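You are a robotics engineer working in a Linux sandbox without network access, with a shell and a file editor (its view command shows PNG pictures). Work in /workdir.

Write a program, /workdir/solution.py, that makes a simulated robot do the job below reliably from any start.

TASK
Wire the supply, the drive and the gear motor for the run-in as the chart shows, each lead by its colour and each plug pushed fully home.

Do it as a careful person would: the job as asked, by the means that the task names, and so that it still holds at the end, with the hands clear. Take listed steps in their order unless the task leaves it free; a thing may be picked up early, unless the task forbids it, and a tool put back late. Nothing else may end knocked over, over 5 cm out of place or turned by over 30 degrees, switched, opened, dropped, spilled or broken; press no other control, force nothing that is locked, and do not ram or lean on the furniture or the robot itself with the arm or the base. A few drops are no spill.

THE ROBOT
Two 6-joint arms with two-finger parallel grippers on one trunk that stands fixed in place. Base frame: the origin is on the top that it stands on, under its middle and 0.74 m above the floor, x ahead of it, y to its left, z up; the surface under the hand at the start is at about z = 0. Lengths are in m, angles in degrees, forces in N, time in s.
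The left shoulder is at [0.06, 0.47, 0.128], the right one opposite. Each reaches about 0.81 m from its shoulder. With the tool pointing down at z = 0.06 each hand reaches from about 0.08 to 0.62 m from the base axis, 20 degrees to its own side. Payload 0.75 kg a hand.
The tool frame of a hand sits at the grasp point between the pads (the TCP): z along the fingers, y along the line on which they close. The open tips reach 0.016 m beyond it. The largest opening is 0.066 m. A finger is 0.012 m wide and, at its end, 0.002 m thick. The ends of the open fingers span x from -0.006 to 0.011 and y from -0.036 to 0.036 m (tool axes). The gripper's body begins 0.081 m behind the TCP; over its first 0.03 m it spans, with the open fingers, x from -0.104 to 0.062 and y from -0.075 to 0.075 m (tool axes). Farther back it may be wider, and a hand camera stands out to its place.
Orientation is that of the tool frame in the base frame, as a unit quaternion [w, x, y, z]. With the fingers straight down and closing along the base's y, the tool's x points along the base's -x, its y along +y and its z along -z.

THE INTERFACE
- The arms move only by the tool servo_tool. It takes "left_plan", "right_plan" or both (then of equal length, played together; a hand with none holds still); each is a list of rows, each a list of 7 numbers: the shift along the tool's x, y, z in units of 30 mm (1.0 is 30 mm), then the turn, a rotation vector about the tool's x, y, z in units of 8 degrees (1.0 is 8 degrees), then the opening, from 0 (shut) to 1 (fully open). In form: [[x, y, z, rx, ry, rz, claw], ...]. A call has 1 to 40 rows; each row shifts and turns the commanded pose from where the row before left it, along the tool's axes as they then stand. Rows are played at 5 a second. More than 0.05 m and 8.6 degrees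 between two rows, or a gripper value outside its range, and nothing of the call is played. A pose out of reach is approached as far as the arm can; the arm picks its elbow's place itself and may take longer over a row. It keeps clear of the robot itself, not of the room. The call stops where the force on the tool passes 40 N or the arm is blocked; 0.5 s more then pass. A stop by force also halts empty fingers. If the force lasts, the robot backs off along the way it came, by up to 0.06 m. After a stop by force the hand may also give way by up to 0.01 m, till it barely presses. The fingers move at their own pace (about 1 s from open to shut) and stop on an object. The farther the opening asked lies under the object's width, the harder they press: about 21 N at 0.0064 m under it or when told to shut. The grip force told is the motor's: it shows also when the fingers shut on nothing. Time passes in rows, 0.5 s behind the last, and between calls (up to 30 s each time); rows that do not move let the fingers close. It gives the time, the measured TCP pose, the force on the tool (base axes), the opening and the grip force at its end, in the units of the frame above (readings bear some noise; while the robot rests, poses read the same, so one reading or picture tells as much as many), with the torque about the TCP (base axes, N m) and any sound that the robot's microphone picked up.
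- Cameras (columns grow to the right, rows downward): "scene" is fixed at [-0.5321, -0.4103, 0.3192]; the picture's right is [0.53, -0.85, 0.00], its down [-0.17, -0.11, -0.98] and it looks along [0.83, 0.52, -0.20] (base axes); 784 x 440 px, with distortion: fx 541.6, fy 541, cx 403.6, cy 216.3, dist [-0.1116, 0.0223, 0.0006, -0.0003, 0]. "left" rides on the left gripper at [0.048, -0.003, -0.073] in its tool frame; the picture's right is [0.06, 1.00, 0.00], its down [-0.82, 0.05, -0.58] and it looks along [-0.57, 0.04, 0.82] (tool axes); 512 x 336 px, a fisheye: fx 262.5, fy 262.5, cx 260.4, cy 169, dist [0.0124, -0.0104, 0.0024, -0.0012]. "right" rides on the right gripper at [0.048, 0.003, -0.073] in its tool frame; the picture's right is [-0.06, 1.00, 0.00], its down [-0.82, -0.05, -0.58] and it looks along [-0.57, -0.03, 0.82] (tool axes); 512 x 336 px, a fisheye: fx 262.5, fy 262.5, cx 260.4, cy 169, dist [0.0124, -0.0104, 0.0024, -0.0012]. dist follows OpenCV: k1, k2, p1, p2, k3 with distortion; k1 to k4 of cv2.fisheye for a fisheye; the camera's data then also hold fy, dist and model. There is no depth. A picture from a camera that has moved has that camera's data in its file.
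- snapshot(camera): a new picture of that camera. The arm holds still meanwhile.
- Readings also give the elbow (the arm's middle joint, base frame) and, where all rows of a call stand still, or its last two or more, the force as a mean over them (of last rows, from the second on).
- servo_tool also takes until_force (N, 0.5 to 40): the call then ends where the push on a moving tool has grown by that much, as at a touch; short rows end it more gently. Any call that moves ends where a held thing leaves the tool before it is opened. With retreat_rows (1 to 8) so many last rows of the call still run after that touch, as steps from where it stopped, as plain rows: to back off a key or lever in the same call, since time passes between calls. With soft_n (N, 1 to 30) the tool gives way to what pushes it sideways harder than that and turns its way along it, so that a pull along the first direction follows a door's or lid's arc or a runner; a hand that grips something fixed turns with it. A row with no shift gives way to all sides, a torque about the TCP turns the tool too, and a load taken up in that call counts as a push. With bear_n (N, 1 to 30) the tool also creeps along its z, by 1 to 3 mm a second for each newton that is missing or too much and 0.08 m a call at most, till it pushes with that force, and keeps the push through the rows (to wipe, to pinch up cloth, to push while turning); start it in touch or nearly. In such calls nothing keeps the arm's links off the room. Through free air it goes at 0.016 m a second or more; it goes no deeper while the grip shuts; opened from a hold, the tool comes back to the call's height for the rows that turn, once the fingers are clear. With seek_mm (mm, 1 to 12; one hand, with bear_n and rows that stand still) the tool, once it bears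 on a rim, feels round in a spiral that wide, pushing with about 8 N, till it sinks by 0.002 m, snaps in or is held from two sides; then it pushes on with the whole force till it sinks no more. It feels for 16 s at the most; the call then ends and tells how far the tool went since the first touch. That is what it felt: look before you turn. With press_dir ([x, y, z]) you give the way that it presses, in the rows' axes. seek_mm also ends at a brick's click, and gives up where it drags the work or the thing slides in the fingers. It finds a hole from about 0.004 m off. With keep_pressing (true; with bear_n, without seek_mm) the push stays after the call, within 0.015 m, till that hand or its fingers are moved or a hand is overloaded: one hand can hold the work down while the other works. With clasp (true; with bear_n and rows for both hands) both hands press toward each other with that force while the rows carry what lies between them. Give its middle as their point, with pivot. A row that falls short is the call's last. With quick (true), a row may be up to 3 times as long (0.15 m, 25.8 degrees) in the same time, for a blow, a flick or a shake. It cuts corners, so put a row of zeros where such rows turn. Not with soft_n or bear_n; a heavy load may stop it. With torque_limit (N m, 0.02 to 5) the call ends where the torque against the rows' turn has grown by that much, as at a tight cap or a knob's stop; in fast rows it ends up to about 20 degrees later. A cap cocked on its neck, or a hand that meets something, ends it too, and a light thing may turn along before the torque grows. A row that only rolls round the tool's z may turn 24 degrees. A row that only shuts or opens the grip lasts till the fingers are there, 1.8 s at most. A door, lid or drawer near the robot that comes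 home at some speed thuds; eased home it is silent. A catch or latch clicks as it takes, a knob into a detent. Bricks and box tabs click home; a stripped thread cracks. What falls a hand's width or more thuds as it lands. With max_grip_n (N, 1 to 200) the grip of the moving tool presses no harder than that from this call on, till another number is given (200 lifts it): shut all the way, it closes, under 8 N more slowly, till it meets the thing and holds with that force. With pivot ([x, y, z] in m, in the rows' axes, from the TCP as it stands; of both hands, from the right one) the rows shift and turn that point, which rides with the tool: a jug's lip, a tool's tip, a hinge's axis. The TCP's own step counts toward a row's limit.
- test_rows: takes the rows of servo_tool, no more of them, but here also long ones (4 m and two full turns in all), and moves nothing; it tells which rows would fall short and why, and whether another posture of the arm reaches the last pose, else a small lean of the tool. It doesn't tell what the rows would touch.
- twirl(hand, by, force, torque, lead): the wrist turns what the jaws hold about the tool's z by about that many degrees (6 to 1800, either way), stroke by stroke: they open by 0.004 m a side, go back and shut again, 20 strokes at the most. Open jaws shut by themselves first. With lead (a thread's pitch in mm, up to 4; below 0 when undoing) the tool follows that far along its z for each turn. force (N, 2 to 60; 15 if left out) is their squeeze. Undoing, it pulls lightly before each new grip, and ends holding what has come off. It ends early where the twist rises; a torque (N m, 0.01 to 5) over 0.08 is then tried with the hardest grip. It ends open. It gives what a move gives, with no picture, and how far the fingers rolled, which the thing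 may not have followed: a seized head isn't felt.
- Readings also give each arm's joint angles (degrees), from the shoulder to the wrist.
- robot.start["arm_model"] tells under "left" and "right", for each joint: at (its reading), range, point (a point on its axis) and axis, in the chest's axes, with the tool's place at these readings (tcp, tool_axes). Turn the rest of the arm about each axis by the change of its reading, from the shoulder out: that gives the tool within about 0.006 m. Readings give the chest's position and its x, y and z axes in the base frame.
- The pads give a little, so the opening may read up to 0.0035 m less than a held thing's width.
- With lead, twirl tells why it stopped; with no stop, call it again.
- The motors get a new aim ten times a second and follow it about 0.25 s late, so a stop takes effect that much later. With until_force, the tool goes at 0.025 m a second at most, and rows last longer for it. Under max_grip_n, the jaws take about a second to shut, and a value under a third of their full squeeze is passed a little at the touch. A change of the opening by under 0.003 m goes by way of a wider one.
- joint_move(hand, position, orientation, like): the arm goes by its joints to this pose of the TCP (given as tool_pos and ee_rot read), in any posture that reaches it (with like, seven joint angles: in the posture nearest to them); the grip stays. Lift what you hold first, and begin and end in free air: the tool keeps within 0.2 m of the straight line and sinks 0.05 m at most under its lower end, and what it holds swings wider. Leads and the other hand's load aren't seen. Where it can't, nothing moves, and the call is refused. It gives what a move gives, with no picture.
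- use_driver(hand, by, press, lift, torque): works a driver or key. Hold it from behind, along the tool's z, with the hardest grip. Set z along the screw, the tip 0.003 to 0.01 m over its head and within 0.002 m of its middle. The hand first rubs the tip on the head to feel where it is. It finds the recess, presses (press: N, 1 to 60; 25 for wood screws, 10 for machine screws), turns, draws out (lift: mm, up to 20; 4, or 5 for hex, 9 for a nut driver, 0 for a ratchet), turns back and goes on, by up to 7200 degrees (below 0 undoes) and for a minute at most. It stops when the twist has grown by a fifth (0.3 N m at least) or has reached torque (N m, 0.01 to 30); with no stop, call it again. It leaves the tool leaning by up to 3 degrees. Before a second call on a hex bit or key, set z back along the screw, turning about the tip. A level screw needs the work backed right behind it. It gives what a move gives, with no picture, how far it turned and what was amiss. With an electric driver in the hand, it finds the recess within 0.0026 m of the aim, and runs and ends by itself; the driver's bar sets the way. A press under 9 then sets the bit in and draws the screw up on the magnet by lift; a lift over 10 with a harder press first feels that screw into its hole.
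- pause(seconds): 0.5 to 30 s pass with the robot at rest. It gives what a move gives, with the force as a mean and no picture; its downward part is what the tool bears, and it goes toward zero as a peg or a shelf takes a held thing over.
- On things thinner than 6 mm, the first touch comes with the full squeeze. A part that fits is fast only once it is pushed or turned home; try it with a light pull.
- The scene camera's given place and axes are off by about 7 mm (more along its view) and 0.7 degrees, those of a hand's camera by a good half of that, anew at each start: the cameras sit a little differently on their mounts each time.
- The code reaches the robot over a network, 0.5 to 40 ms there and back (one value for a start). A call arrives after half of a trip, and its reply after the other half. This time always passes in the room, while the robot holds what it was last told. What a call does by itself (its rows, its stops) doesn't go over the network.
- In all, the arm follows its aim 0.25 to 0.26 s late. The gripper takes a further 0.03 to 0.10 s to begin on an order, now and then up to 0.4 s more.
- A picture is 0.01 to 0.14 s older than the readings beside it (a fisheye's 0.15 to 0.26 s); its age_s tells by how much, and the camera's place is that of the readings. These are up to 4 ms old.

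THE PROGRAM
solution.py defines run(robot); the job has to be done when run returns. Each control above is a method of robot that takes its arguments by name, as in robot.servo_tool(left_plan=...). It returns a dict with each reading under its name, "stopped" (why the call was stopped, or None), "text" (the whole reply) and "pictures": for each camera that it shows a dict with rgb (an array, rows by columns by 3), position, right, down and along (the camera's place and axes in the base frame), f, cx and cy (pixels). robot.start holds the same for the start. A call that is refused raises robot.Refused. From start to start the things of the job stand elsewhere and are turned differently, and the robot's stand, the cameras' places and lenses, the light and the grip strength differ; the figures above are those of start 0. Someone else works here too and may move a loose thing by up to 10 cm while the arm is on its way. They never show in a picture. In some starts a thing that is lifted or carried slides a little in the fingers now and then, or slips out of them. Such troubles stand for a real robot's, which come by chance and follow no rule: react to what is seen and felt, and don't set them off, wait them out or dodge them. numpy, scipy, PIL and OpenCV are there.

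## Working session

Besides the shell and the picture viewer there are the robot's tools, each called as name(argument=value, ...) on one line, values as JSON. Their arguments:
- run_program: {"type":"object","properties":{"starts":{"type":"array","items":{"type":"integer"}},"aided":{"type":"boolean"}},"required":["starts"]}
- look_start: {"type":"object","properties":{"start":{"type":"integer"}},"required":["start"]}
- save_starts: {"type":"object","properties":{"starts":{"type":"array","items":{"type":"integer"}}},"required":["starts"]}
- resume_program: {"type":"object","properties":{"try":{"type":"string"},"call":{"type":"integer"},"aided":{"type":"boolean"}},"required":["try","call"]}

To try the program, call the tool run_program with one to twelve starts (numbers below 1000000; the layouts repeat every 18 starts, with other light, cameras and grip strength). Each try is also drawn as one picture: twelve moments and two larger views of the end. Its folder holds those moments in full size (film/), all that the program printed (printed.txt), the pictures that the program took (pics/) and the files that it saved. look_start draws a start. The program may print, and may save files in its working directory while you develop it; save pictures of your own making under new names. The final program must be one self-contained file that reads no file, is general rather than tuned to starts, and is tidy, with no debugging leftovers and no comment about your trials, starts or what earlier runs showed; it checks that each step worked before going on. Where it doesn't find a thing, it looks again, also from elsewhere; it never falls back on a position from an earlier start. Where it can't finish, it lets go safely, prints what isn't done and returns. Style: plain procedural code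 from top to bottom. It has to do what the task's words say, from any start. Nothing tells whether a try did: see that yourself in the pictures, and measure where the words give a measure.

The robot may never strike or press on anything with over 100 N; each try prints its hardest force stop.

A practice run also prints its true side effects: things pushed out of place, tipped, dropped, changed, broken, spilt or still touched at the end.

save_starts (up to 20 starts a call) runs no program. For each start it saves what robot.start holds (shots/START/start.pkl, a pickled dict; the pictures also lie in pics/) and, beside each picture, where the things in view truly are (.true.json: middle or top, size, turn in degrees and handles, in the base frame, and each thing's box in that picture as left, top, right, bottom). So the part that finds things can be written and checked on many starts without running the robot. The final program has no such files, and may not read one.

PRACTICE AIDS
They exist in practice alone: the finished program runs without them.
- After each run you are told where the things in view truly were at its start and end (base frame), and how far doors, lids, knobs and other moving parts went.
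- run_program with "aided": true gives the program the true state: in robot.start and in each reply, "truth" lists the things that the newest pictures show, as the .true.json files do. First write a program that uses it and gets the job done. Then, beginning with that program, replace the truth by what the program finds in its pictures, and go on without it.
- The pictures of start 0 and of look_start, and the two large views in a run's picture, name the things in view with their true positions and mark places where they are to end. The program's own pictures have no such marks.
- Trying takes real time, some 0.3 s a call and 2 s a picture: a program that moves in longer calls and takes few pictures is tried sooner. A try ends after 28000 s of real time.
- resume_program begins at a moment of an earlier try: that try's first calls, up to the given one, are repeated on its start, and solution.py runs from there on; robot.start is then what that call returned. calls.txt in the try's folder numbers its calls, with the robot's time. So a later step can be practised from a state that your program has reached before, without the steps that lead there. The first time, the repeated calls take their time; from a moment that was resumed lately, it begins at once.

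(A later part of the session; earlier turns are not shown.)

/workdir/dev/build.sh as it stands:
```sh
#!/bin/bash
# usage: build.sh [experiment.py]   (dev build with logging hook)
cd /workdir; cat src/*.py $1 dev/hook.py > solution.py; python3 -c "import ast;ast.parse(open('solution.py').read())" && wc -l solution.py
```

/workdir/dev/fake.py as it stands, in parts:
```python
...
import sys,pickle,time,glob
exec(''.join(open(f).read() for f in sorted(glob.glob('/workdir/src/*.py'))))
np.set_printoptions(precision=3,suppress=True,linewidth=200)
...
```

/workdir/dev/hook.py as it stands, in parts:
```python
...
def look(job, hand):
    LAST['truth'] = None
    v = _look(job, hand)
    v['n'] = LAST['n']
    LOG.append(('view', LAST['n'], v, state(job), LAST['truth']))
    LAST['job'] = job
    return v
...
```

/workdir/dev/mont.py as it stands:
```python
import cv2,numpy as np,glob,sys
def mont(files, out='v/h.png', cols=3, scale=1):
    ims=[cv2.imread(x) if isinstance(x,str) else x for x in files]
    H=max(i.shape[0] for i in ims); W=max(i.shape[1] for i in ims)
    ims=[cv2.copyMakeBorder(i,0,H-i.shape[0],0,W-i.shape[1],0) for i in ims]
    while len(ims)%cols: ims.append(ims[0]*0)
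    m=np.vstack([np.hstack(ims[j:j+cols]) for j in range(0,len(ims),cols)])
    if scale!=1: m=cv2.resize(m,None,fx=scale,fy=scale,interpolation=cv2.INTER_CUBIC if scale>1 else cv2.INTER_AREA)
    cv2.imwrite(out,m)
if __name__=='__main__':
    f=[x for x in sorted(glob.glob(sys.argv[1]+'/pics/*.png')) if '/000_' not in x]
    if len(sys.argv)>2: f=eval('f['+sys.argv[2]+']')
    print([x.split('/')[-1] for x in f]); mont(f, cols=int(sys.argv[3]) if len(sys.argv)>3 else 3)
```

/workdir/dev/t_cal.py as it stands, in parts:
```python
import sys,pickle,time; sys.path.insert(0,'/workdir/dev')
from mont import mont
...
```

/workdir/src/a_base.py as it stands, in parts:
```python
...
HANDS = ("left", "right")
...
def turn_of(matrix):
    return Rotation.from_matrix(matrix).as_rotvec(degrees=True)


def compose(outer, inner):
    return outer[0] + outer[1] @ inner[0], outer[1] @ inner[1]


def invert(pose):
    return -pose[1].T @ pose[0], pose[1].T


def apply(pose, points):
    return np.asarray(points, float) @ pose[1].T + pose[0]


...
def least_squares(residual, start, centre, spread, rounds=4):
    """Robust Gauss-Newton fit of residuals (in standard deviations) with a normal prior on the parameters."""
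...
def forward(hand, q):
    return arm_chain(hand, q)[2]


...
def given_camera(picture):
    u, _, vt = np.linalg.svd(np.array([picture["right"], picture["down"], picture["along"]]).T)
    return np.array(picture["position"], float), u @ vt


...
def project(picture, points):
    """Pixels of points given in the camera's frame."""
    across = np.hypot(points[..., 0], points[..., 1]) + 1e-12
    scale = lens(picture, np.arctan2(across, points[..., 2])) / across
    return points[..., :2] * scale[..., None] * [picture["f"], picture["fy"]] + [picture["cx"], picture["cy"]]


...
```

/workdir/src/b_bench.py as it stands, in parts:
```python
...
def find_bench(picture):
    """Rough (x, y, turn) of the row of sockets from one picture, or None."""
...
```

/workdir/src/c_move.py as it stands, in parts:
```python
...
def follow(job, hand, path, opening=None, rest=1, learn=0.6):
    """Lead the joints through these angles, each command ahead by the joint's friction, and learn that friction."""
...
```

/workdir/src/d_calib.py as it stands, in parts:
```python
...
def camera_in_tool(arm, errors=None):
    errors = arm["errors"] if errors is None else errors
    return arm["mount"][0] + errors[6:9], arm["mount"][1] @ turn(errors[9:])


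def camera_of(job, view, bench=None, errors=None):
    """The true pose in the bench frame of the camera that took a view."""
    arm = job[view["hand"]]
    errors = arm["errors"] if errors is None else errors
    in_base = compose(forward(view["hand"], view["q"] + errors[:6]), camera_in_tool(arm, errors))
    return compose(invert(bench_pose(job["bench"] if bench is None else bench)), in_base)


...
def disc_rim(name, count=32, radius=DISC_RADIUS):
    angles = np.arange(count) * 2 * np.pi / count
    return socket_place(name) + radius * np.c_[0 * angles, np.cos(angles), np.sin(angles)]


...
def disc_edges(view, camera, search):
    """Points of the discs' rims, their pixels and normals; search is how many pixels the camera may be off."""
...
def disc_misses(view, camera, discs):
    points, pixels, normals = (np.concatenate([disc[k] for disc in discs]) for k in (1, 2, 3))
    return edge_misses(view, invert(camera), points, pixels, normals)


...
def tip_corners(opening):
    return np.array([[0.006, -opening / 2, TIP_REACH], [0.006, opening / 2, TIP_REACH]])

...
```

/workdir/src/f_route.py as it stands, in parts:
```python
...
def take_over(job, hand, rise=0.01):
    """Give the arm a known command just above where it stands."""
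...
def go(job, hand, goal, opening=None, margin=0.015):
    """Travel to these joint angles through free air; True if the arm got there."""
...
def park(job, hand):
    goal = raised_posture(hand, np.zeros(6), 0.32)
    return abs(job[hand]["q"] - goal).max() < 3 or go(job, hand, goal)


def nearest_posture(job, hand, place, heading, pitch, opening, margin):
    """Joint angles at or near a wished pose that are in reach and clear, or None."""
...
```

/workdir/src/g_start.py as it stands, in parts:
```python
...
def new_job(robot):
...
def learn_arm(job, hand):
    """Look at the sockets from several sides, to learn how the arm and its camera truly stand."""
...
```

```bash
cd /workdir; cat > dev/lib.py <<'E'
import sys,pickle,time,glob,json
sys.path.insert(0,'/workdir/dev')
from mont import mont
exec(''.join(open(f).read() for f in sorted(glob.glob('/workdir/src/*.py'))))
np.set_printoptions(precision=3,suppress=True,linewidth=200)
def load(run):
    L=pickle.load(open(f'/workdir/runs/{run}/log.pkl','rb'))
    V=[]
    for e in L:
        if e[0]=='view':
            v=e[2]; v['image']=v['rgb'].astype(np.float32); v['job']=e[3]; v['truth']=e[4]; V.append(v)
    job=L[-1][2] if L[-1][0]=='end' else None
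    if job:
        for h in HANDS: job[h]['tips']=None
    return job,V,[e for e in L if e[0]=='call']
def crop(v,c,w,h=None,size=500,gain=1.0):
    h=h or w; S=size/(2*w); o=np.array(c,float)-[w,h]
    im=cv2.warpAffine(np.clip(v['rgb'][...,::-1]*float(gain),0,255).astype(np.uint8),np.array([[S,0,-o[0]*S],[0,S,-o[1]*S]]),(size,int(size*h/w)),flags=cv2.INTER_CUBIC)
    def dots(P,col,r=1):
        for p in np.atleast_2d(P): cv2.circle(im,tuple(np.round((p-o)*S).astype(int).tolist()),r,col,-1)
    return im,dots
def label(im,t): cv2.putText(im,str(t),(5,20),0,0.6,(0,255,255),2); return im
E
cat > /tmp/b.py <<'E'
import sys; sys.path.insert(0,'/workdir/dev')
from lib import *
ims=[]
for s in (0,3,5):
    job,V,C=load(f'009_start{s}')
    for h in HANDS:
        vs=[v for v in V if v['hand']==h]
        mx=np.median([v['image'][...,2] for v in vs],axis=0); mx=np.max([v['image'] for v in vs],axis=0)
        tips=project(vs[0],apply(invert(camera_in_tool(job[h])),tip_corners(vs[0]['opening'])))
        for t in tips:
            im,d=crop({'rgb':mx},t+[0,10],30,size=330,gain=1.5); d(t,(0,255,255),3); ims.append(im)
        print([np.round([disc_misses(v,camera_of(job,v),[d]).std() for d in v['discs']],1).tolist() for v in vs])
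mont(ims,cols=4)
E
python3 /tmp/b.py
```

```text
[[1.4, 1.4, 1.8], [2.1, 1.6, 0.9, 2.8, 3.0, 3.1, 1.5, 2.5], [0.9, 1.7, 1.8, 1.8, 1.7, 1.6], [2.0, 1.8, 1.0], [0.7, 0.6, 0.4, 0.2, 0.1, 0.2], [1.3, 2.3, 2.6, 2.1], [0.9, 1.0, 1.1, 0.5], [0.4, 1.0, 1.2, 1.2]]
[[0.6, 0.3, 0.8, 0.7], [1.4, 1.3, 1.4, 1.3, 1.2, 1.3], [2.2, 2.3, 2.4, 2.5, 2.5, 1.5], [1.7, 1.2, 1.3, 0.6], [1.3, 1.0, 0.5, 0.4], [1.8, 1.9, 1.9, 1.7], [1.0, 1.0], [1.6, 1.0, 0.9, 0.6]]
[[0.3, 0.2, 0.3, 0.4], [0.2, 0.1, 0.2], [0.2, 0.3, 0.3, 0.3, 0.3], [0.5, 0.5, 0.7], [0.2, 0.2, 0.2, 0.3], [0.3, 0.1, 0.1], [0.2, 0.2, 0.2, 0.2], [0.4, 0.4, 0.3, 0.3, 0.4]]
[[0.5, 0.6, 0.5, 0.6, 0.4], [0.8, 0.9, 0.9, 0.9, 0.9, 1.3], [0.5, 0.6, 0.6, 0.7, 0.8, 0.6], [0.3, 0.7, 0.7, 0.7], [1.0, 0.6, 0.2, 0.3], [0.7, 0.3, 0.4], [0.9, 1.0], [0.4, 0.4, 0.2]]
[[0.6, 0.5, 0.4, 0.8], [0.5, 0.6, 0.7, 0.7, 0.9, 0.8, 0.7], [0.7, 0.8, 0.7, 0.6, 0.7], [1.2, 2.1, 1.1, 1.0, 0.8], [0.2, 0.1, 0.1, 0.2, 0.3], [0.6, 0.9, 0.9, 0.5], [0.4, 0.4, 0.5, 1.7], [0.6, 0.5, 0.4, 0.4]]
[[0.4, 0.3, 0.2], [0.5, 0.7, 0.3, 0.3, 0.4], [0.5, 0.6, 0.5, 0.6, 0.6, 0.4], [0.4, 0.3, 0.5], [0.8, 0.7, 0.4, 0.3], [0.2, 0.3, 0.3], [0.4, 0.4], [0.6, 0.6, 0.6, 0.4]]
```

View /workdir/v/h.png

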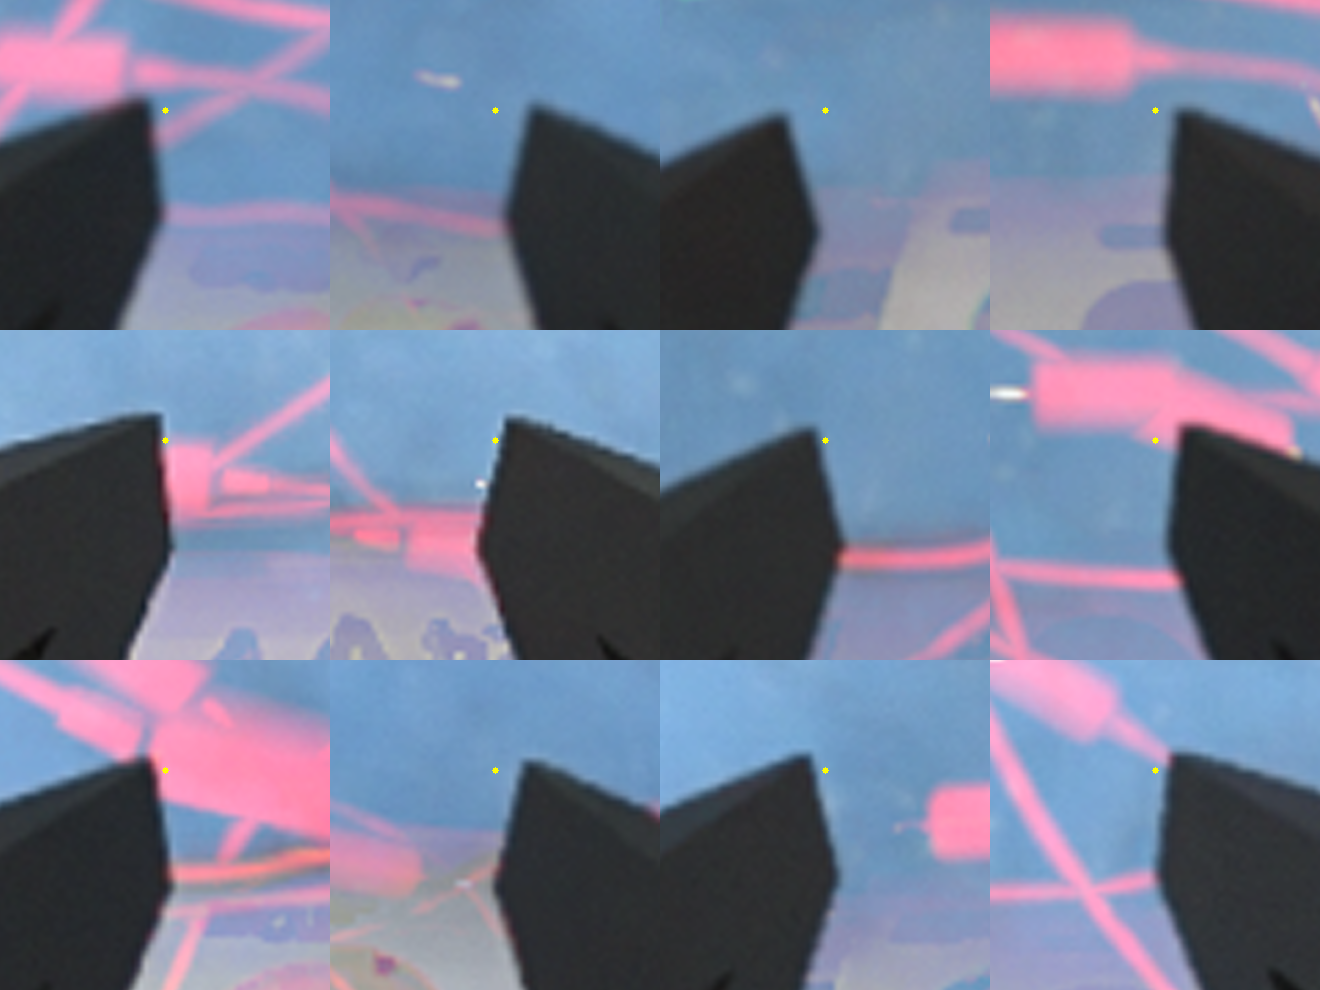

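```bash
cd /workdir; cat > /tmp/b.py <<'E'
import sys; sys.path.insert(0,'/workdir/dev')
from lib import *
for s in (0,3,5):
    job,V,C=load(f'009_start{s}')
    for v in V:
        h=v['hand']; g=given_camera(v); c=compose(forward(h,v['q']),job[h]['mount'])
        f=lambda w: disc_misses(v,camera_of(job,dict(v,q=v['q']+w)),v['discs'])/0.4
        w=least_squares(f,np.zeros(6),np.zeros(6),np.full(6,0.3))
        print(s,h[0],(g[0]-c[0])*1000,turn_of(g[1]@c[1].T).round(2),'lag',(v['job'][h]['aim']-v['q']).round(1),'w',w.round(2),round(f(0).std()*.4,2),round(f(w).std()*.4,2),v['age_s'])
E
python3 /tmp/b.py
```

```text
0 l [-0.032 -0.161 -0.231] [-0.02 -0.    0.08] lag [ 0.2 -0.1 -0.8  0.1 -0.2  0.2] w [-0.36  0.02 -0.03 -0.04  0.12 -0.16] 1.54 0.23 0.219
0 l [ 0.438  0.025 -0.18 ] [-0.03  0.04  0.07] lag [ 0.2 -0.1 -0.9 -0.2  0.2  0.3] w [-0.36 -0.07 -0.21 -0.04  0.02 -0.29] 3.16 1.41 0.241
0 l [ 0.138 -1.039 -0.146] [-0.12  0.02  0.08] lag [-0.1 -2.1  0.4 -0.1 -0.4 -0.2] w [ 0.08 -0.07  0.06  0.14 -0.36 -0.15] 1.73 0.13 0.239
0 l [ 0.181  0.16  -0.191] [-0.03 -0.01  0.05] lag [ 0.2  0.1 -1.1 -0.1  0.5  0.3] w [-0.03  0.11 -0.34 -0.06  0.21 -0.21] 1.82 0.15 0.224
0 l [-0.494  0.541 -0.29 ] [-0.01  0.04  0.02] lag [-0.1 -2.1  0.3  0.1 -0.4  0.3] w [-0.13 -0.01 -0.03  0.11  0.1  -0.36] 0.47 0.13 0.233
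0 l [0.179 0.173 0.121] [-0.06  0.01  0.06] lag [ 0.4 -1.5  0.2 -0.4 -0.2 -0.1] w [ 0.21  0.16 -0.3   0.19  0.02 -0.23] 2.23 0.43 0.239
0 l [-0.498  0.145 -0.456] [-0.    0.01 -0.07] lag [ 0.2 -1.2 -0.8  0.2  0.3  0.2] w [ 0.01 -0.74  0.4   0.04  0.27 -0.37] 1.11 0.5 0.217
0 l [-0.535  0.103 -0.501] [-0.02  0.    0.  ] lag [ 0.2 -0.2 -0.9  0.1  0.3  0.2] w [-0.38  0.05  0.11  0.13 -0.02 -0.13] 1.06 0.16 0.215
0 r [ 0.062  0.061 -0.207] [0.01 0.01 0.  ] lag [ 0.1 -0.1 -0.6  0.  -0.6 -0. ] w [-0.12 -0.09 -0.03 -0.03  0.16 -0.14] 0.71 0.17 0.231
0 r [0.244 0.033 0.076] [ 0.04  0.09 -0.04] lag [ 0.1  0.  -1.2 -0.3  0.3  0.2] w [-0.31 -0.01 -0.25  0.25  0.13 -0.27] 1.33 0.41 0.213
0 r [ 0.154  0.277 -0.14 ] [-0.    0.13 -0.04] lag [-0.2 -1.5  0.1  0.1 -0.4 -0.2] w [ 0.27 -0.1  -0.04  0.16 -0.11 -0.01] 2.25 0.14 0.221
0 r [0.097 0.002 0.028] [ 0.04  0.05 -0.01] lag [ 0.3 -0.2 -0.7 -0.6  0.1  0.4] w [ 0.03  0.02 -0.03 -0.03 -0.19 -0.07] 1.59 0.76 0.219
0 r [-0.074  0.019 -0.2  ] [-0.01 -0.   -0.07] lag [-0.2 -1.9  0.3 -0.1 -0.2  0.3] w [-0.02  0.08 -0.02  0.15  0.02 -0.19] 0.89 0.14 0.221
0 r [ 0.168 -0.036  0.357] [ 0.05  0.09 -0.08] lag [-0.  -1.1  0.5 -0.5 -0.6  0.1] w [ 0.11 -0.03 -0.14  0.02 -0.1  -0.08] 1.85 0.14 0.218
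0 r [ 0.192 -0.096  0.089] [ 0.02  0.1  -0.06] lag [ 0.  -1.3 -0.5  0.2  0.1  0.1] w [-0.02 -0.11  0.06 -0.09  0.21  0.08] 0.98 0.12 0.226
0 r [ 0.062  0.181 -0.249] [-0.01  0.07 -0.04] lag [-0.1 -0.1 -1.   0.2  0.5 -0.1] w [-0.06  0.06  0.02  0.16  0.15 -0.06] 1.02 0.4 0.219
3 l [-0.246  0.296  0.176] [-0.02  0.06 -0.04] lag [ 0.4 -0.  -0.7  0.1 -0.3  0.5] w [-0.04 -0.05  0.04  0.09  0.01 -0.11] 0.3 0.19 0.213
3 l [-0.281  0.145  0.351] [ 0.03 -0.01 -0.02] lag [ 0.4 -0.4 -1.  -0.6  0.6  0.4] w [ 0.03 -0.02  0.01 -0.01  0.02 -0.02] 0.16 0.13 0.214
3 l [0.514 0.128 0.077] [ 0.06 -0.07  0.04] lag [-0.2 -2.4  0.   0.2 -0.1 -0.2] w [ 0.04 -0.01  0.04 -0.12 -0.05  0.12] 0.25 0.1 0.198
3 l [ 0.113  0.132 -0.031] [ 0.03  0.02 -0.03] lag [ 0.1 -0.2 -0.7 -0.   0.   0.2] w [ 0.01 -0.01  0.03  0.04 -0.09 -0.09] 0.56 0.22 0.192
3 l [-0.071 -0.409  0.035] [-0.04 -0.01  0.05] lag [-0.2 -2.5  0.4 -0.  -0.3  0.5] w [ 0.05 -0.04  0.04 -0.07 -0.02  0.1 ] 0.22 0.09 0.196
3 l [-0.433  0.261 -0.042] [ 0.07 -0.01 -0.05] lag [ 0.4 -1.6 -0.2 -0.2  0.3 -0.3] w [ 0.02  0.1  -0.08 -0.03  0.12 -0.01] 0.24 0.21 0.204
3 l [-0.222  0.137  0.534] [-0.05  0.06 -0.03] lag [-0.  -1.5 -0.5  0.3  0.2 -0. ] w [-0.07 -0.01  0.01  0.05  0.05 -0.08] 0.21 0.14 0.214
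3 l [-0.348  0.119  0.48 ] [-0.05 -0.03 -0.01] lag [ 0.1  0.2 -1.9  0.3  0.9  0.5] w [-0.05  0.   -0.05  0.14 -0.02  0.01] 0.33 0.17 0.205
3 r [ 0.228 -0.082 -0.366] [0.04 0.03 0.  ] lag [ 0.5  0.  -0.9 -0.  -0.2  0.7] w [-0.11 -0.04  0.02 -0.03  0.08 -0.09] 0.55 0.15 0.223
3 r [ 0.118 -0.026 -0.183] [ 0.02  0.03 -0.05] lag [ 0.2  0.2 -1.2 -0.2 -0.   0.3] w [-0.21  0.09 -0.22  0.11  0.08 -0.18] 0.93 0.39 0.214
3 r [ 0.158 -0.044 -0.143] [-0.08  0.06 -0.11] lag [-0.1 -1.6  0.  -0.  -0.2  0.2] w [ 0.04 -0.03 -0.03  0.1  -0.07  0.01] 0.65 0.11 0.215
3 r [ 0.     0.064 -0.154] [ 0.04  0.06 -0.02] lag [ 0.2 -0.1 -0.6 -0.4  0.   0.4] w [-0.   -0.01  0.   -0.04 -0.12 -0.08] 0.71 0.19 0.222
3 r [ 0.145 -0.11  -0.184] [ 0.13 -0.1  -0.  ] lag [-0.1 -2.   0.4  0.1 -0.1  0.3] w [ 0.06  0.05 -0.05  0.07  0.05 -0.13] 0.66 0.15 0.223
3 r [ 0.023 -0.113 -0.243] [ 0.07 -0.04  0.04] lag [-0.3 -1.5  0.1 -0.5  0.2 -0.5] w [ 0.05 -0.09  0.13 -0.07 -0.13 -0.13] 0.5 0.12 0.231
3 r [ 0.162 -0.011 -0.167] [-0.03  0.08 -0.09] lag [-0.2  0.4 -0.7  0.1  0.3 -0.1] w [-0.07 -0.1   0.09  0.08  0.12  0.16] 0.97 0.1 0.205
3 r [-0.139 -0.217 -0.46 ] [-0.01  0.01 -0.01] lag [ 0.1  0.4 -0.9  0.3  0.1  0.2] w [-0.13  0.04 -0.03  0.08  0.08 -0.02] 0.32 0.19 0.226
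5 l [ 0.062 -0.229 -0.137] [ 0.06 -0.07  0.06] lag [ 0.1 -0.1 -1.  -0.  -0.1  0. ] w [-0.11  0.   -0.04  0.02  0.12 -0.11] 0.61 0.36 0.191
5 l [-0.007  0.23  -0.25 ] [ 0.06 -0.05  0.02] lag [ 0.3 -0.6 -0.4 -0.4 -0.1  0.6] w [-0.07 -0.03  0.05 -0.08 -0.01 -0.04] 0.73 0.17 0.2
5 l [ 0.551 -0.153 -0.307] [-0.02 -0.01  0.02] lag [-0.2 -2.4  0.5  0.2 -0.5 -0.2] w [ 0.13  0.02  0.07 -0.11 -0.13  0.13] 0.71 0.1 0.183
5 l [ 0.188 -0.015  0.036] [ 0.03 -0.09  0.03] lag [ 0.3 -0.1 -1.3 -0.2  0.6  0.3] w [-0.06 -0.02  0.01 -0.12 -0.05 -0.13] 1.55 0.93 0.185
5 l [-0.131 -0.302 -0.008] [ 0.09 -0.02  0.06] lag [-0.1 -2.3  0.5  0.2 -0.3  0.5] w [-0.05  0.03 -0.    0.02  0.03 -0.08] 0.2 0.09 0.197
5 l [ 0.408 -0.069 -0.245] [-0.05 -0.02  0.08] lag [-0.  -1.8  0.6 -0.4 -0.5 -0.2] w [ 0.    0.11 -0.11 -0.04 -0.04 -0.01] 0.81 0.21 0.179
5 l [ 0.208 -0.059 -0.125] [ 0.01 -0.06  0.01] lag [-0.3 -1.5 -0.7  0.2  0.  -0.6] w [ 0.03  0.09 -0.08  0.03  0.15 -0.  ] 0.78 0.55 0.207
5 l [-0.019 -0.132 -0.264] [ 0.01 -0.02  0.06] lag [ 0.  -0.2 -1.   0.4  0.4  0.1] w [-0.1   0.01  0.08  0.16 -0.02 -0.06] 0.47 0.17 0.211
5 r [-0.325 -0.327  0.322] [ 0.01 -0.03  0.05] lag [ 0.3  0.2 -0.8  0.  -0.3  0.3] w [ 0.01 -0.2   0.07 -0.01  0.03 -0.05] 0.35 0.26 0.191
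5 r [-0.146 -0.038  0.317] [ 0.05 -0.04 -0.  ] lag [ 0.1 -0.  -0.8 -0.1 -0.3  0.1] w [-0.13  0.13 -0.16  0.07  0.06 -0.12] 0.47 0.29 0.182
5 r [-0.103 -0.294  0.065] [ 0.15 -0.03 -0.02] lag [-0.1 -1.5  0.2  0.  -0.4 -0. ] w [ 0.08 -0.08  0.02  0.07 -0.04  0.04] 0.55 0.1 0.176
5 r [-0.375 -0.146  0.013] [ 0.07 -0.04 -0.06] lag [-0.   0.  -0.9 -0.2  0.3  0.1] w [-0.06  0.1  -0.05  0.01 -0.07  0.03] 0.41 0.15 0.175
5 r [-0.32  -0.001  0.152] [-0.05 -0.01 -0.06] lag [-0.5 -1.9  0.3 -0.   0.   0. ] w [ 0.04  0.02  0.05  0.03 -0.02 -0.06] 0.56 0.12 0.169
5 r [-0.4   -0.056  0.062] [ 0.09 -0.04 -0.1 ] lag [-0.3 -1.1  0.1 -0.4 -0.2 -0.4] w [-0.02 -0.09  0.04 -0.05 -0.03 -0.05] 0.31 0.1 0.163
5 r [-0.276 -0.134  0.144] [ 0.01 -0.06  0.04] lag [-0.5  0.6 -0.9  0.2  0.3 -0.4] w [-0.01 -0.03 -0.01 -0.05  0.11  0.01] 0.39 0.13 0.172
5 r [-0.166 -0.051  0.413] [0.   0.02 0.02] lag [ 0.1  0.1 -0.9  0.3  0.3  0.2] w [-0.12  0.1  -0.03  0.17  0.12 -0.12] 0.59 0.15 0.187
```

```bash
cd /workdir; cat > dev/x2.py <<'E'

def run(robot):
    job = new_job(robot)
    job["bench"] = job["rough bench"] = find_bench(robot.start["pictures"]["scene"])
    for hand in HANDS: take_over(job, hand)
    print([park(job, hand) for hand in HANDS])
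    hand = "left"
    learn_arm(job, hand)
    q0 = nearest_posture(job, hand, (-0.06, 0.03, 0.075), 0, 15, 0.066, 0.02)
    go(job, hand, q0)
    for j in range(6):
        e = np.eye(6)[j] * (1 if j < 3 else 1.5)
        follow(job, hand, [q0 + 1.5 * e], rest=2)
        for k, a in enumerate((2, 1.75, 1.5, 1.2, 0.8, 0, 0.25, 0.5, 0.8, 1.2, 2)):
            q = job[hand]["q"].copy(); q[j] = (q0 + a * e)[j]
            follow(job, hand, [q], rest=2, learn=0.3)
            v = look(job, hand); v["tag"] = (j, k)
        follow(job, hand, [q0], rest=1)
E
dev/build.sh dev/x2.py; python3 - <<'E'
import pickle
s=pickle.load(open('/workdir/shots/0/start.pkl','rb')); print({k:v for k,v in s['pictures']['left'].items() if k!='rgb'})
E
```

```text
861 solution.py
{'position': array([0.2244, 0.0967, 0.3597]), 'right': array([-0.0581,  0.9982,  0.0103]), 'down': array([0.8205, 0.0418, 0.5702]), 'along': array([ 0.5687,  0.0415, -0.8215]), 'f': 262.5, 'cx': 260.4, 'cy': 169.0, 'fy': 262.5, 'dist': array([ 0.0124, -0.0104,  0.0024, -0.0012]), 'model': 'fisheye', 'age_s': 0.228}
```

run_program(starts=[0], aided=true)

```text
start 0: the program ran to its end; ended at 134 s after 165 calls; force stops 0; side effects: none; picture: runs/010_start0/film.png
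truly, at the start (base frame, m): red lead middle [0.143, 0.141, 0.003]; red plug middle [0.181, 0.318, 0.008], turned -11.0 degrees; red plug middle [0.112, -0.037, 0.008], turned 176.0 degrees; black lead middle [0.174, 0.03, 0.003]; black plug middle [0.19, 0.207, 0.008], turned -12.0 degrees; black plug middle [0.183, -0.149, 0.008], turned -175.0 degrees; orange lead middle [0.082, -0.028, 0.007]; orange plug middle [0.082, 0.145, 0.008], turned -176.0 degrees; orange plug middle [0.027, -0.196, 0.008], turned 172.0 degrees; green lead middle [0.073, -0.065, 0.003]; green plug middle [0.046, 0.112, 0.008], turned 8.0 degrees; green plug middle [0.097, -0.241, 0.008], turned -178.0 degrees; wiring chart middle [0.516, -0.015, 0.142], turned -109.0 degrees
truly, at the end (base frame, m): red lead middle [0.143, 0.141, 0.003]; red plug middle [0.181, 0.318, 0.008], turned -11.0 degrees; red plug middle [0.112, -0.037, 0.008], turned 176.0 degrees; black lead middle [0.174, 0.03, 0.003]; black plug middle [0.19, 0.207, 0.008], turned -12.0 degrees; black plug middle [0.183, -0.149, 0.008], turned -175.0 degrees; orange lead middle [0.082, -0.028, 0.007]; orange plug middle [0.082, 0.145, 0.008], turned -176.0 degrees; orange plug middle [0.027, -0.196, 0.008], turned 172.0 degrees; green lead middle [0.073, -0.065, 0.003]; green plug middle [0.046, 0.112, 0.008], turned 8.0 degrees; green plug middle [0.097, -0.241, 0.008], turned -178.0 degrees; wiring chart middle [0.516, -0.015, 0.142], turned -109.0 degrees
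[True, True]
cpu 9 s, robot time 133.6, calls 165
```

```bash
cd /workdir; cat > /tmp/b.py <<'E'
import sys; sys.path.insert(0,'/workdir/dev')
from lib import *
job,V,C=load('010_start0'); h='left'
W=[v for v in V if 'tag' in v]
def qcam(v):
    g=given_camera(v)
    def f(q):
        c=compose(forward(h,q),job[h]['mount']); return np.r_[(g[0]-c[0])/1e-4,turn_of(g[1]@c[1].T)/0.02]
    return least_squares(f,v['q'],v['q'],np.full(6,0.3),2)
for v in W: v['discs']=disc_edges(v,camera_of(job,v),7)
for j in range(6):
    S=[v for v in W if v['tag'][0]==j]
    # common offset from first view, then only this joint free
    v=S[0]
    w0=least_squares(lambda w: disc_misses(v,camera_of(job,dict(v,q=v['q']+w)),v['discs'])/0.4,np.zeros(6),np.zeros(6),np.full(6,0.3))
    print('joint',j)
    rows=[]
    for v in S:
        f=lambda w: disc_misses(v,camera_of(job,dict(v,q=v['q']+w0+w)),v['discs'])/0.4
        sp=np.full(6,0.01); sp[j]=1
        w=least_squares(f,np.zeros(6),np.zeros(6),sp)
        rows.append((v['q'][j]-S[0]['q'][j],(v['job'][h]['aim']-v['q'])[j],w[j],f(w).std()*.4,(qcam(v)-v['q'])[j],np.abs(np.delete(v['q']-S[0]['q'],j)).max()))
    print(np.array(rows).T.round(2))
E
python3 /tmp/b.py
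```

```text
joint 0
[[ 0.   -0.06 -0.37 -0.78 -1.23 -2.03 -1.64 -1.49 -1.19 -0.9   0.08]
 [ 0.21 -0.22 -0.21 -0.15 -0.11 -0.1   0.1   0.17  0.16  0.26  0.11]
 [ 0.    0.02  0.04  0.07  0.02  0.07  0.02  0.02  0.04  0.   -0.04]
 [ 1.09  1.15  0.24  0.34  0.7   0.56  0.58  0.39  0.6   0.57  1.4 ]
 [-0.03 -0.02 -0.02 -0.04 -0.02 -0.03 -0.   -0.02 -0.02 -0.01 -0.02]
 [ 0.    0.1   0.1   0.13  0.12  0.41  0.29  0.33  0.33  0.28  0.27]]
joint 1
[[ 0.   -0.53 -0.59 -0.96 -1.24 -2.05 -1.46 -1.44 -1.03 -0.95  0.17]
 [-0.01 -2.23 -2.37 -2.29 -2.39 -2.39 -0.33 -2.52 -0.32 -0.09 -0.4 ]
 [ 0.    0.07  0.02  0.   -0.01 -0.   -0.01 -0.   -0.01 -0.02 -0.  ]
 [ 0.18  0.21  0.21  0.24  1.06  0.42  0.87  0.89  0.17  0.2   0.23]
 [-0.02 -0.04 -0.06 -0.04 -0.03  0.01 -0.03 -0.07 -0.04 -0.08 -0.05]
 [ 0.    0.13  0.13  0.23  0.32  0.23  0.23  0.22  0.12  0.1   0.32]]
joint 2
[[ 0.   -0.3  -0.53 -0.68 -1.01 -1.7  -1.77 -1.68 -1.24 -0.38  0.1 ]
 [ 0.18 -0.48 -0.47 -0.59 -0.67 -0.82 -0.74  0.38  0.32 -0.11  0.1 ]
 [ 0.    0.04  0.03  0.02  0.04 -0.   -0.02 -0.1   0.02 -0.   -0.01]
 [ 0.95  0.91  1.11  0.79  0.85  0.86  0.86  0.85  0.91  0.82  0.82]
 [ 0.01  0.05  0.02 -0.03  0.08 -0.   -0.03  0.    0.09 -0.04  0.02]
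 [ 0.    0.1   0.11  0.18  0.13  0.18  0.21  0.22  0.23  0.3   0.29]]
joint 3
[[ 0.   -0.2  -0.4  -0.59 -1.5  -3.   -2.22 -2.22 -1.61 -0.82  0.09]
 [ 0.23 -0.14 -0.31 -0.6  -0.41 -0.12 -0.11  0.22  0.12 -0.07  0.18]
 [ 0.    0.05  0.05  0.04 -0.02 -0.02 -0.04 -0.04 -0.03  0.03  0.06]
 [ 0.24  0.23  0.22  0.23  1.86  0.43  0.24  0.24  1.57  0.25  0.21]
 [ 0.02  0.03  0.04  0.05  0.01  0.04 -0.   -0.    0.07  0.01  0.04]
 [ 0.    0.13  0.14  0.13  0.13  0.21  0.22  0.24  0.2   0.2   0.23]]
joint 4
[[ 0.   -0.42 -0.85 -1.12 -2.05 -2.75 -2.66 -2.06 -1.77 -1.63  0.16]
 [ 0.33 -0.37 -0.33 -0.49 -0.21 -0.65  0.35  0.11  0.2   0.63  0.15]
 [-0.    0.07  0.03  0.02  0.    0.03 -0.01  0.02  0.04  0.01 -0.01]
 [ 0.79  0.73  0.73  0.66  0.63  0.63  0.49  0.54  0.8   0.92  1.05]
 [-0.04  0.01 -0.04 -0.02 -0.04  0.04  0.02 -0.02 -0.02 -0.05 -0.03]
 [ 0.    0.1   0.2   0.2   0.15  0.3   0.32  0.32  0.35  0.37  0.39]]
joint 5
[[ 0.   -0.7  -0.7  -1.   -2.   -2.7  -2.8  -2.4  -1.9  -1.5   0.1 ]
 [ 0.29  0.38  0.08 -0.11  0.2  -0.26 -0.17  0.41  0.38  0.59  0.25]
 [-0.01 -0.13 -0.13 -0.01 -0.02 -0.08 -0.03 -0.04 -0.15 -0.08 -0.18]
 [ 0.17  0.2   0.2   0.18  0.99  0.32  0.22  0.68  0.56  0.96  0.2 ]
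 [ 0.02  0.03  0.04  0.05  0.06  0.04  0.04  0.01 -0.02  0.09 -0.01]
 [ 0.    0.23  0.24  0.44  0.47  0.51  0.43  0.43  0.43  0.44  0.48]]
```

```bash
cd /workdir; cat > /tmp/b.py <<'E'
import sys; sys.path.insert(0,'/workdir/dev')
from lib import *
job,V,C=load('010_start0'); h='left'
ims=[]
for v in V:
    if 'tag' in v: v['discs']=disc_edges(v,camera_of(job,v),7)
    f=lambda w: disc_misses(v,camera_of(job,dict(v,q=v['q']+w)),v['discs'])/0.4
    w=least_squares(f,np.zeros(6),np.zeros(6),np.full(6,0.3),8); cam=camera_of(job,dict(v,q=v['q']+w))
    for d in v['discs']:
        m=disc_misses(v,cam,[d])
        if np.sqrt((m**2).mean())>0.8 and len(ims)<18 and (v.get('tag',(0,0))[1]%3==0):
            rim=project(v,apply(invert(cam),disc_rim(d[0]))); im,dots=crop(v,rim.mean(0),36,size=330,gain=1.5); dots(rim,(255,255,0)); dots(d[2],(0,255,255),2); ims.append(label(im,f"{v['n']} {d[0]} {len(m)}"))
mont(ims,cols=6)
E
python3 /tmp/b.py
```

```text
(no output)
```

View /workdir/v/h.png

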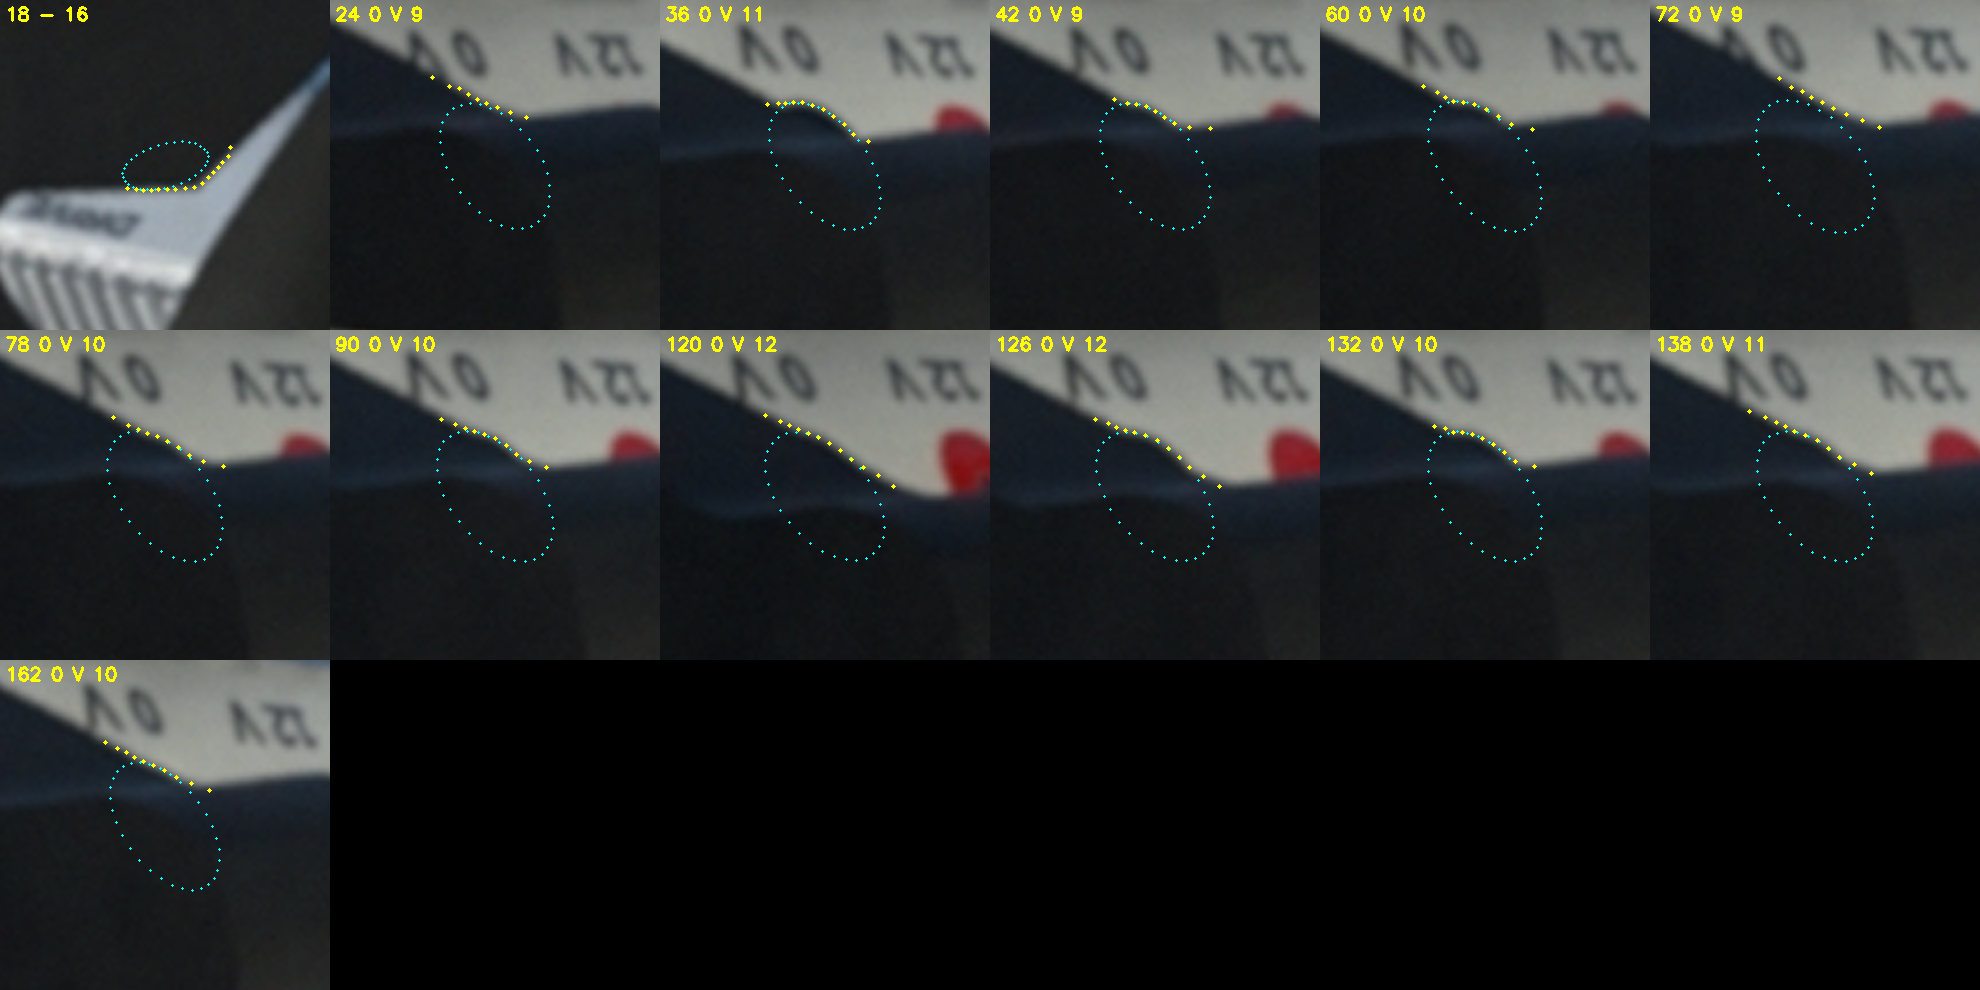

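```bash
cd /workdir; cat > /tmp/b.py <<'E'
import sys; sys.path.insert(0,'/workdir/dev')
from lib import *
job,V,C=load('009_start3')
mont([label(v['rgb'][...,::-1].copy(),k) for k,v in enumerate(V)],cols=4)
E
python3 /tmp/b.py
```

```text
(no output)
```

View /workdir/v/h.png

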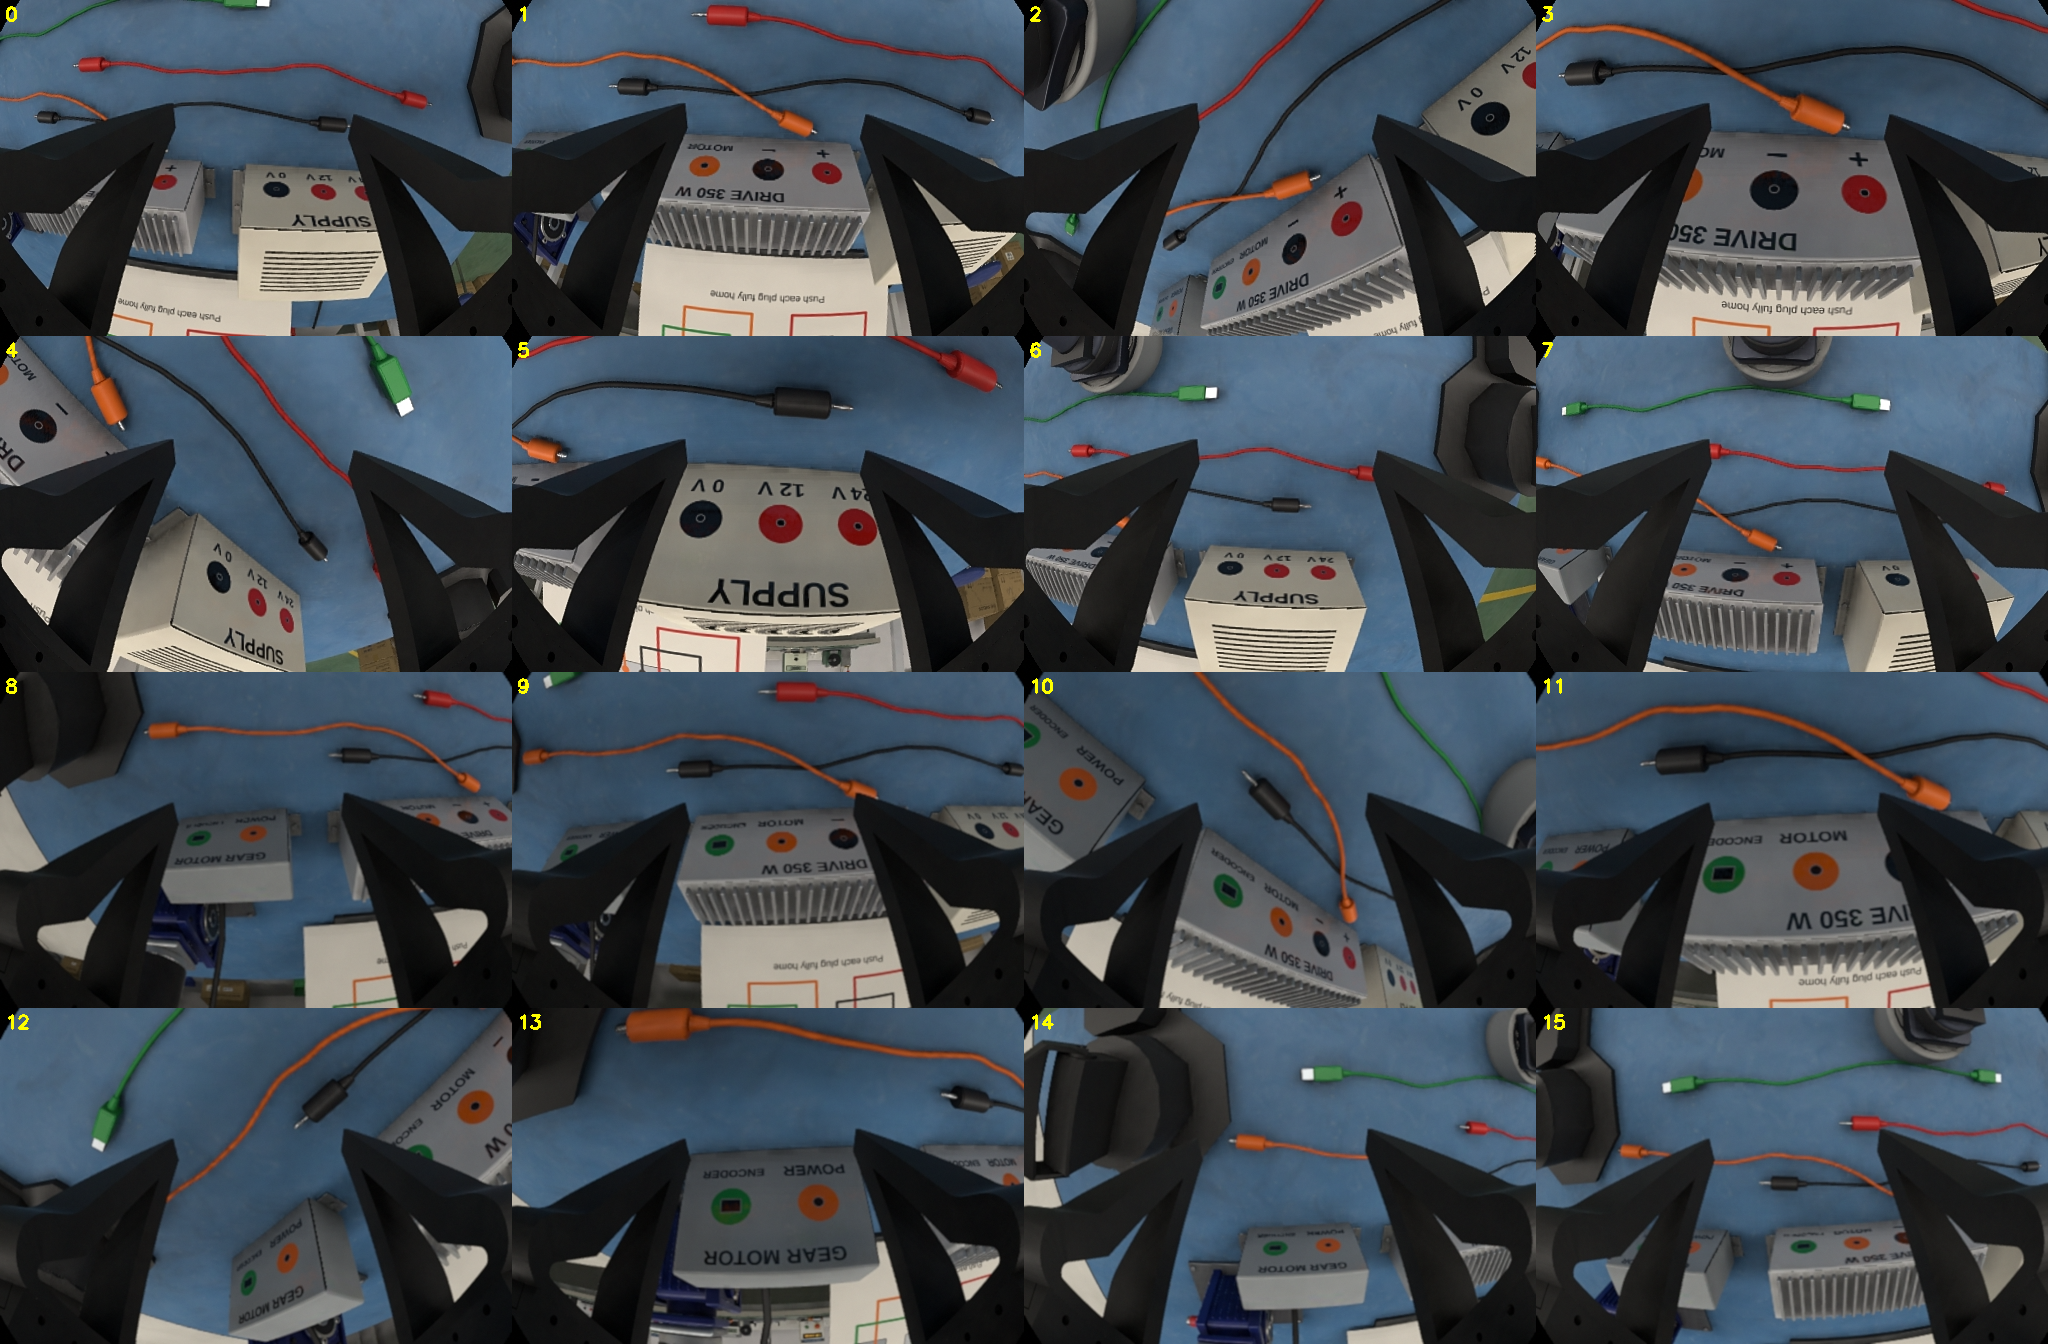

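```bash
cd /workdir; cat > /tmp/b.py <<'E'
import sys; sys.path.insert(0,'/workdir/dev')
from lib import *
S=pickle.load(open('runs/006_start0/log.pkl','rb'))
job,V,C=load('009_start0')
ims=[]
for rgb,o in ((np.max([v['rgb'] for v in V if v['hand']=='left'],0),0.066),(np.max([S[k][1]['rgb'] for k in (0,1,2)],0),S[1][2]['left_opening']),(np.max([S[k][1]['rgb'] for k in (4,5,6,7)],0),S[6][2]['left_opening'])):
    im=cv2.resize((255*(rgb[100:,:,::-1]/255.)**0.6).astype(np.uint8),None,fx=3,fy=3,interpolation=cv2.INTER_CUBIC); ims.append(label(im,o))
mont(ims,cols=1)
E
python3 /tmp/b.py
```

```text
(no output)
```

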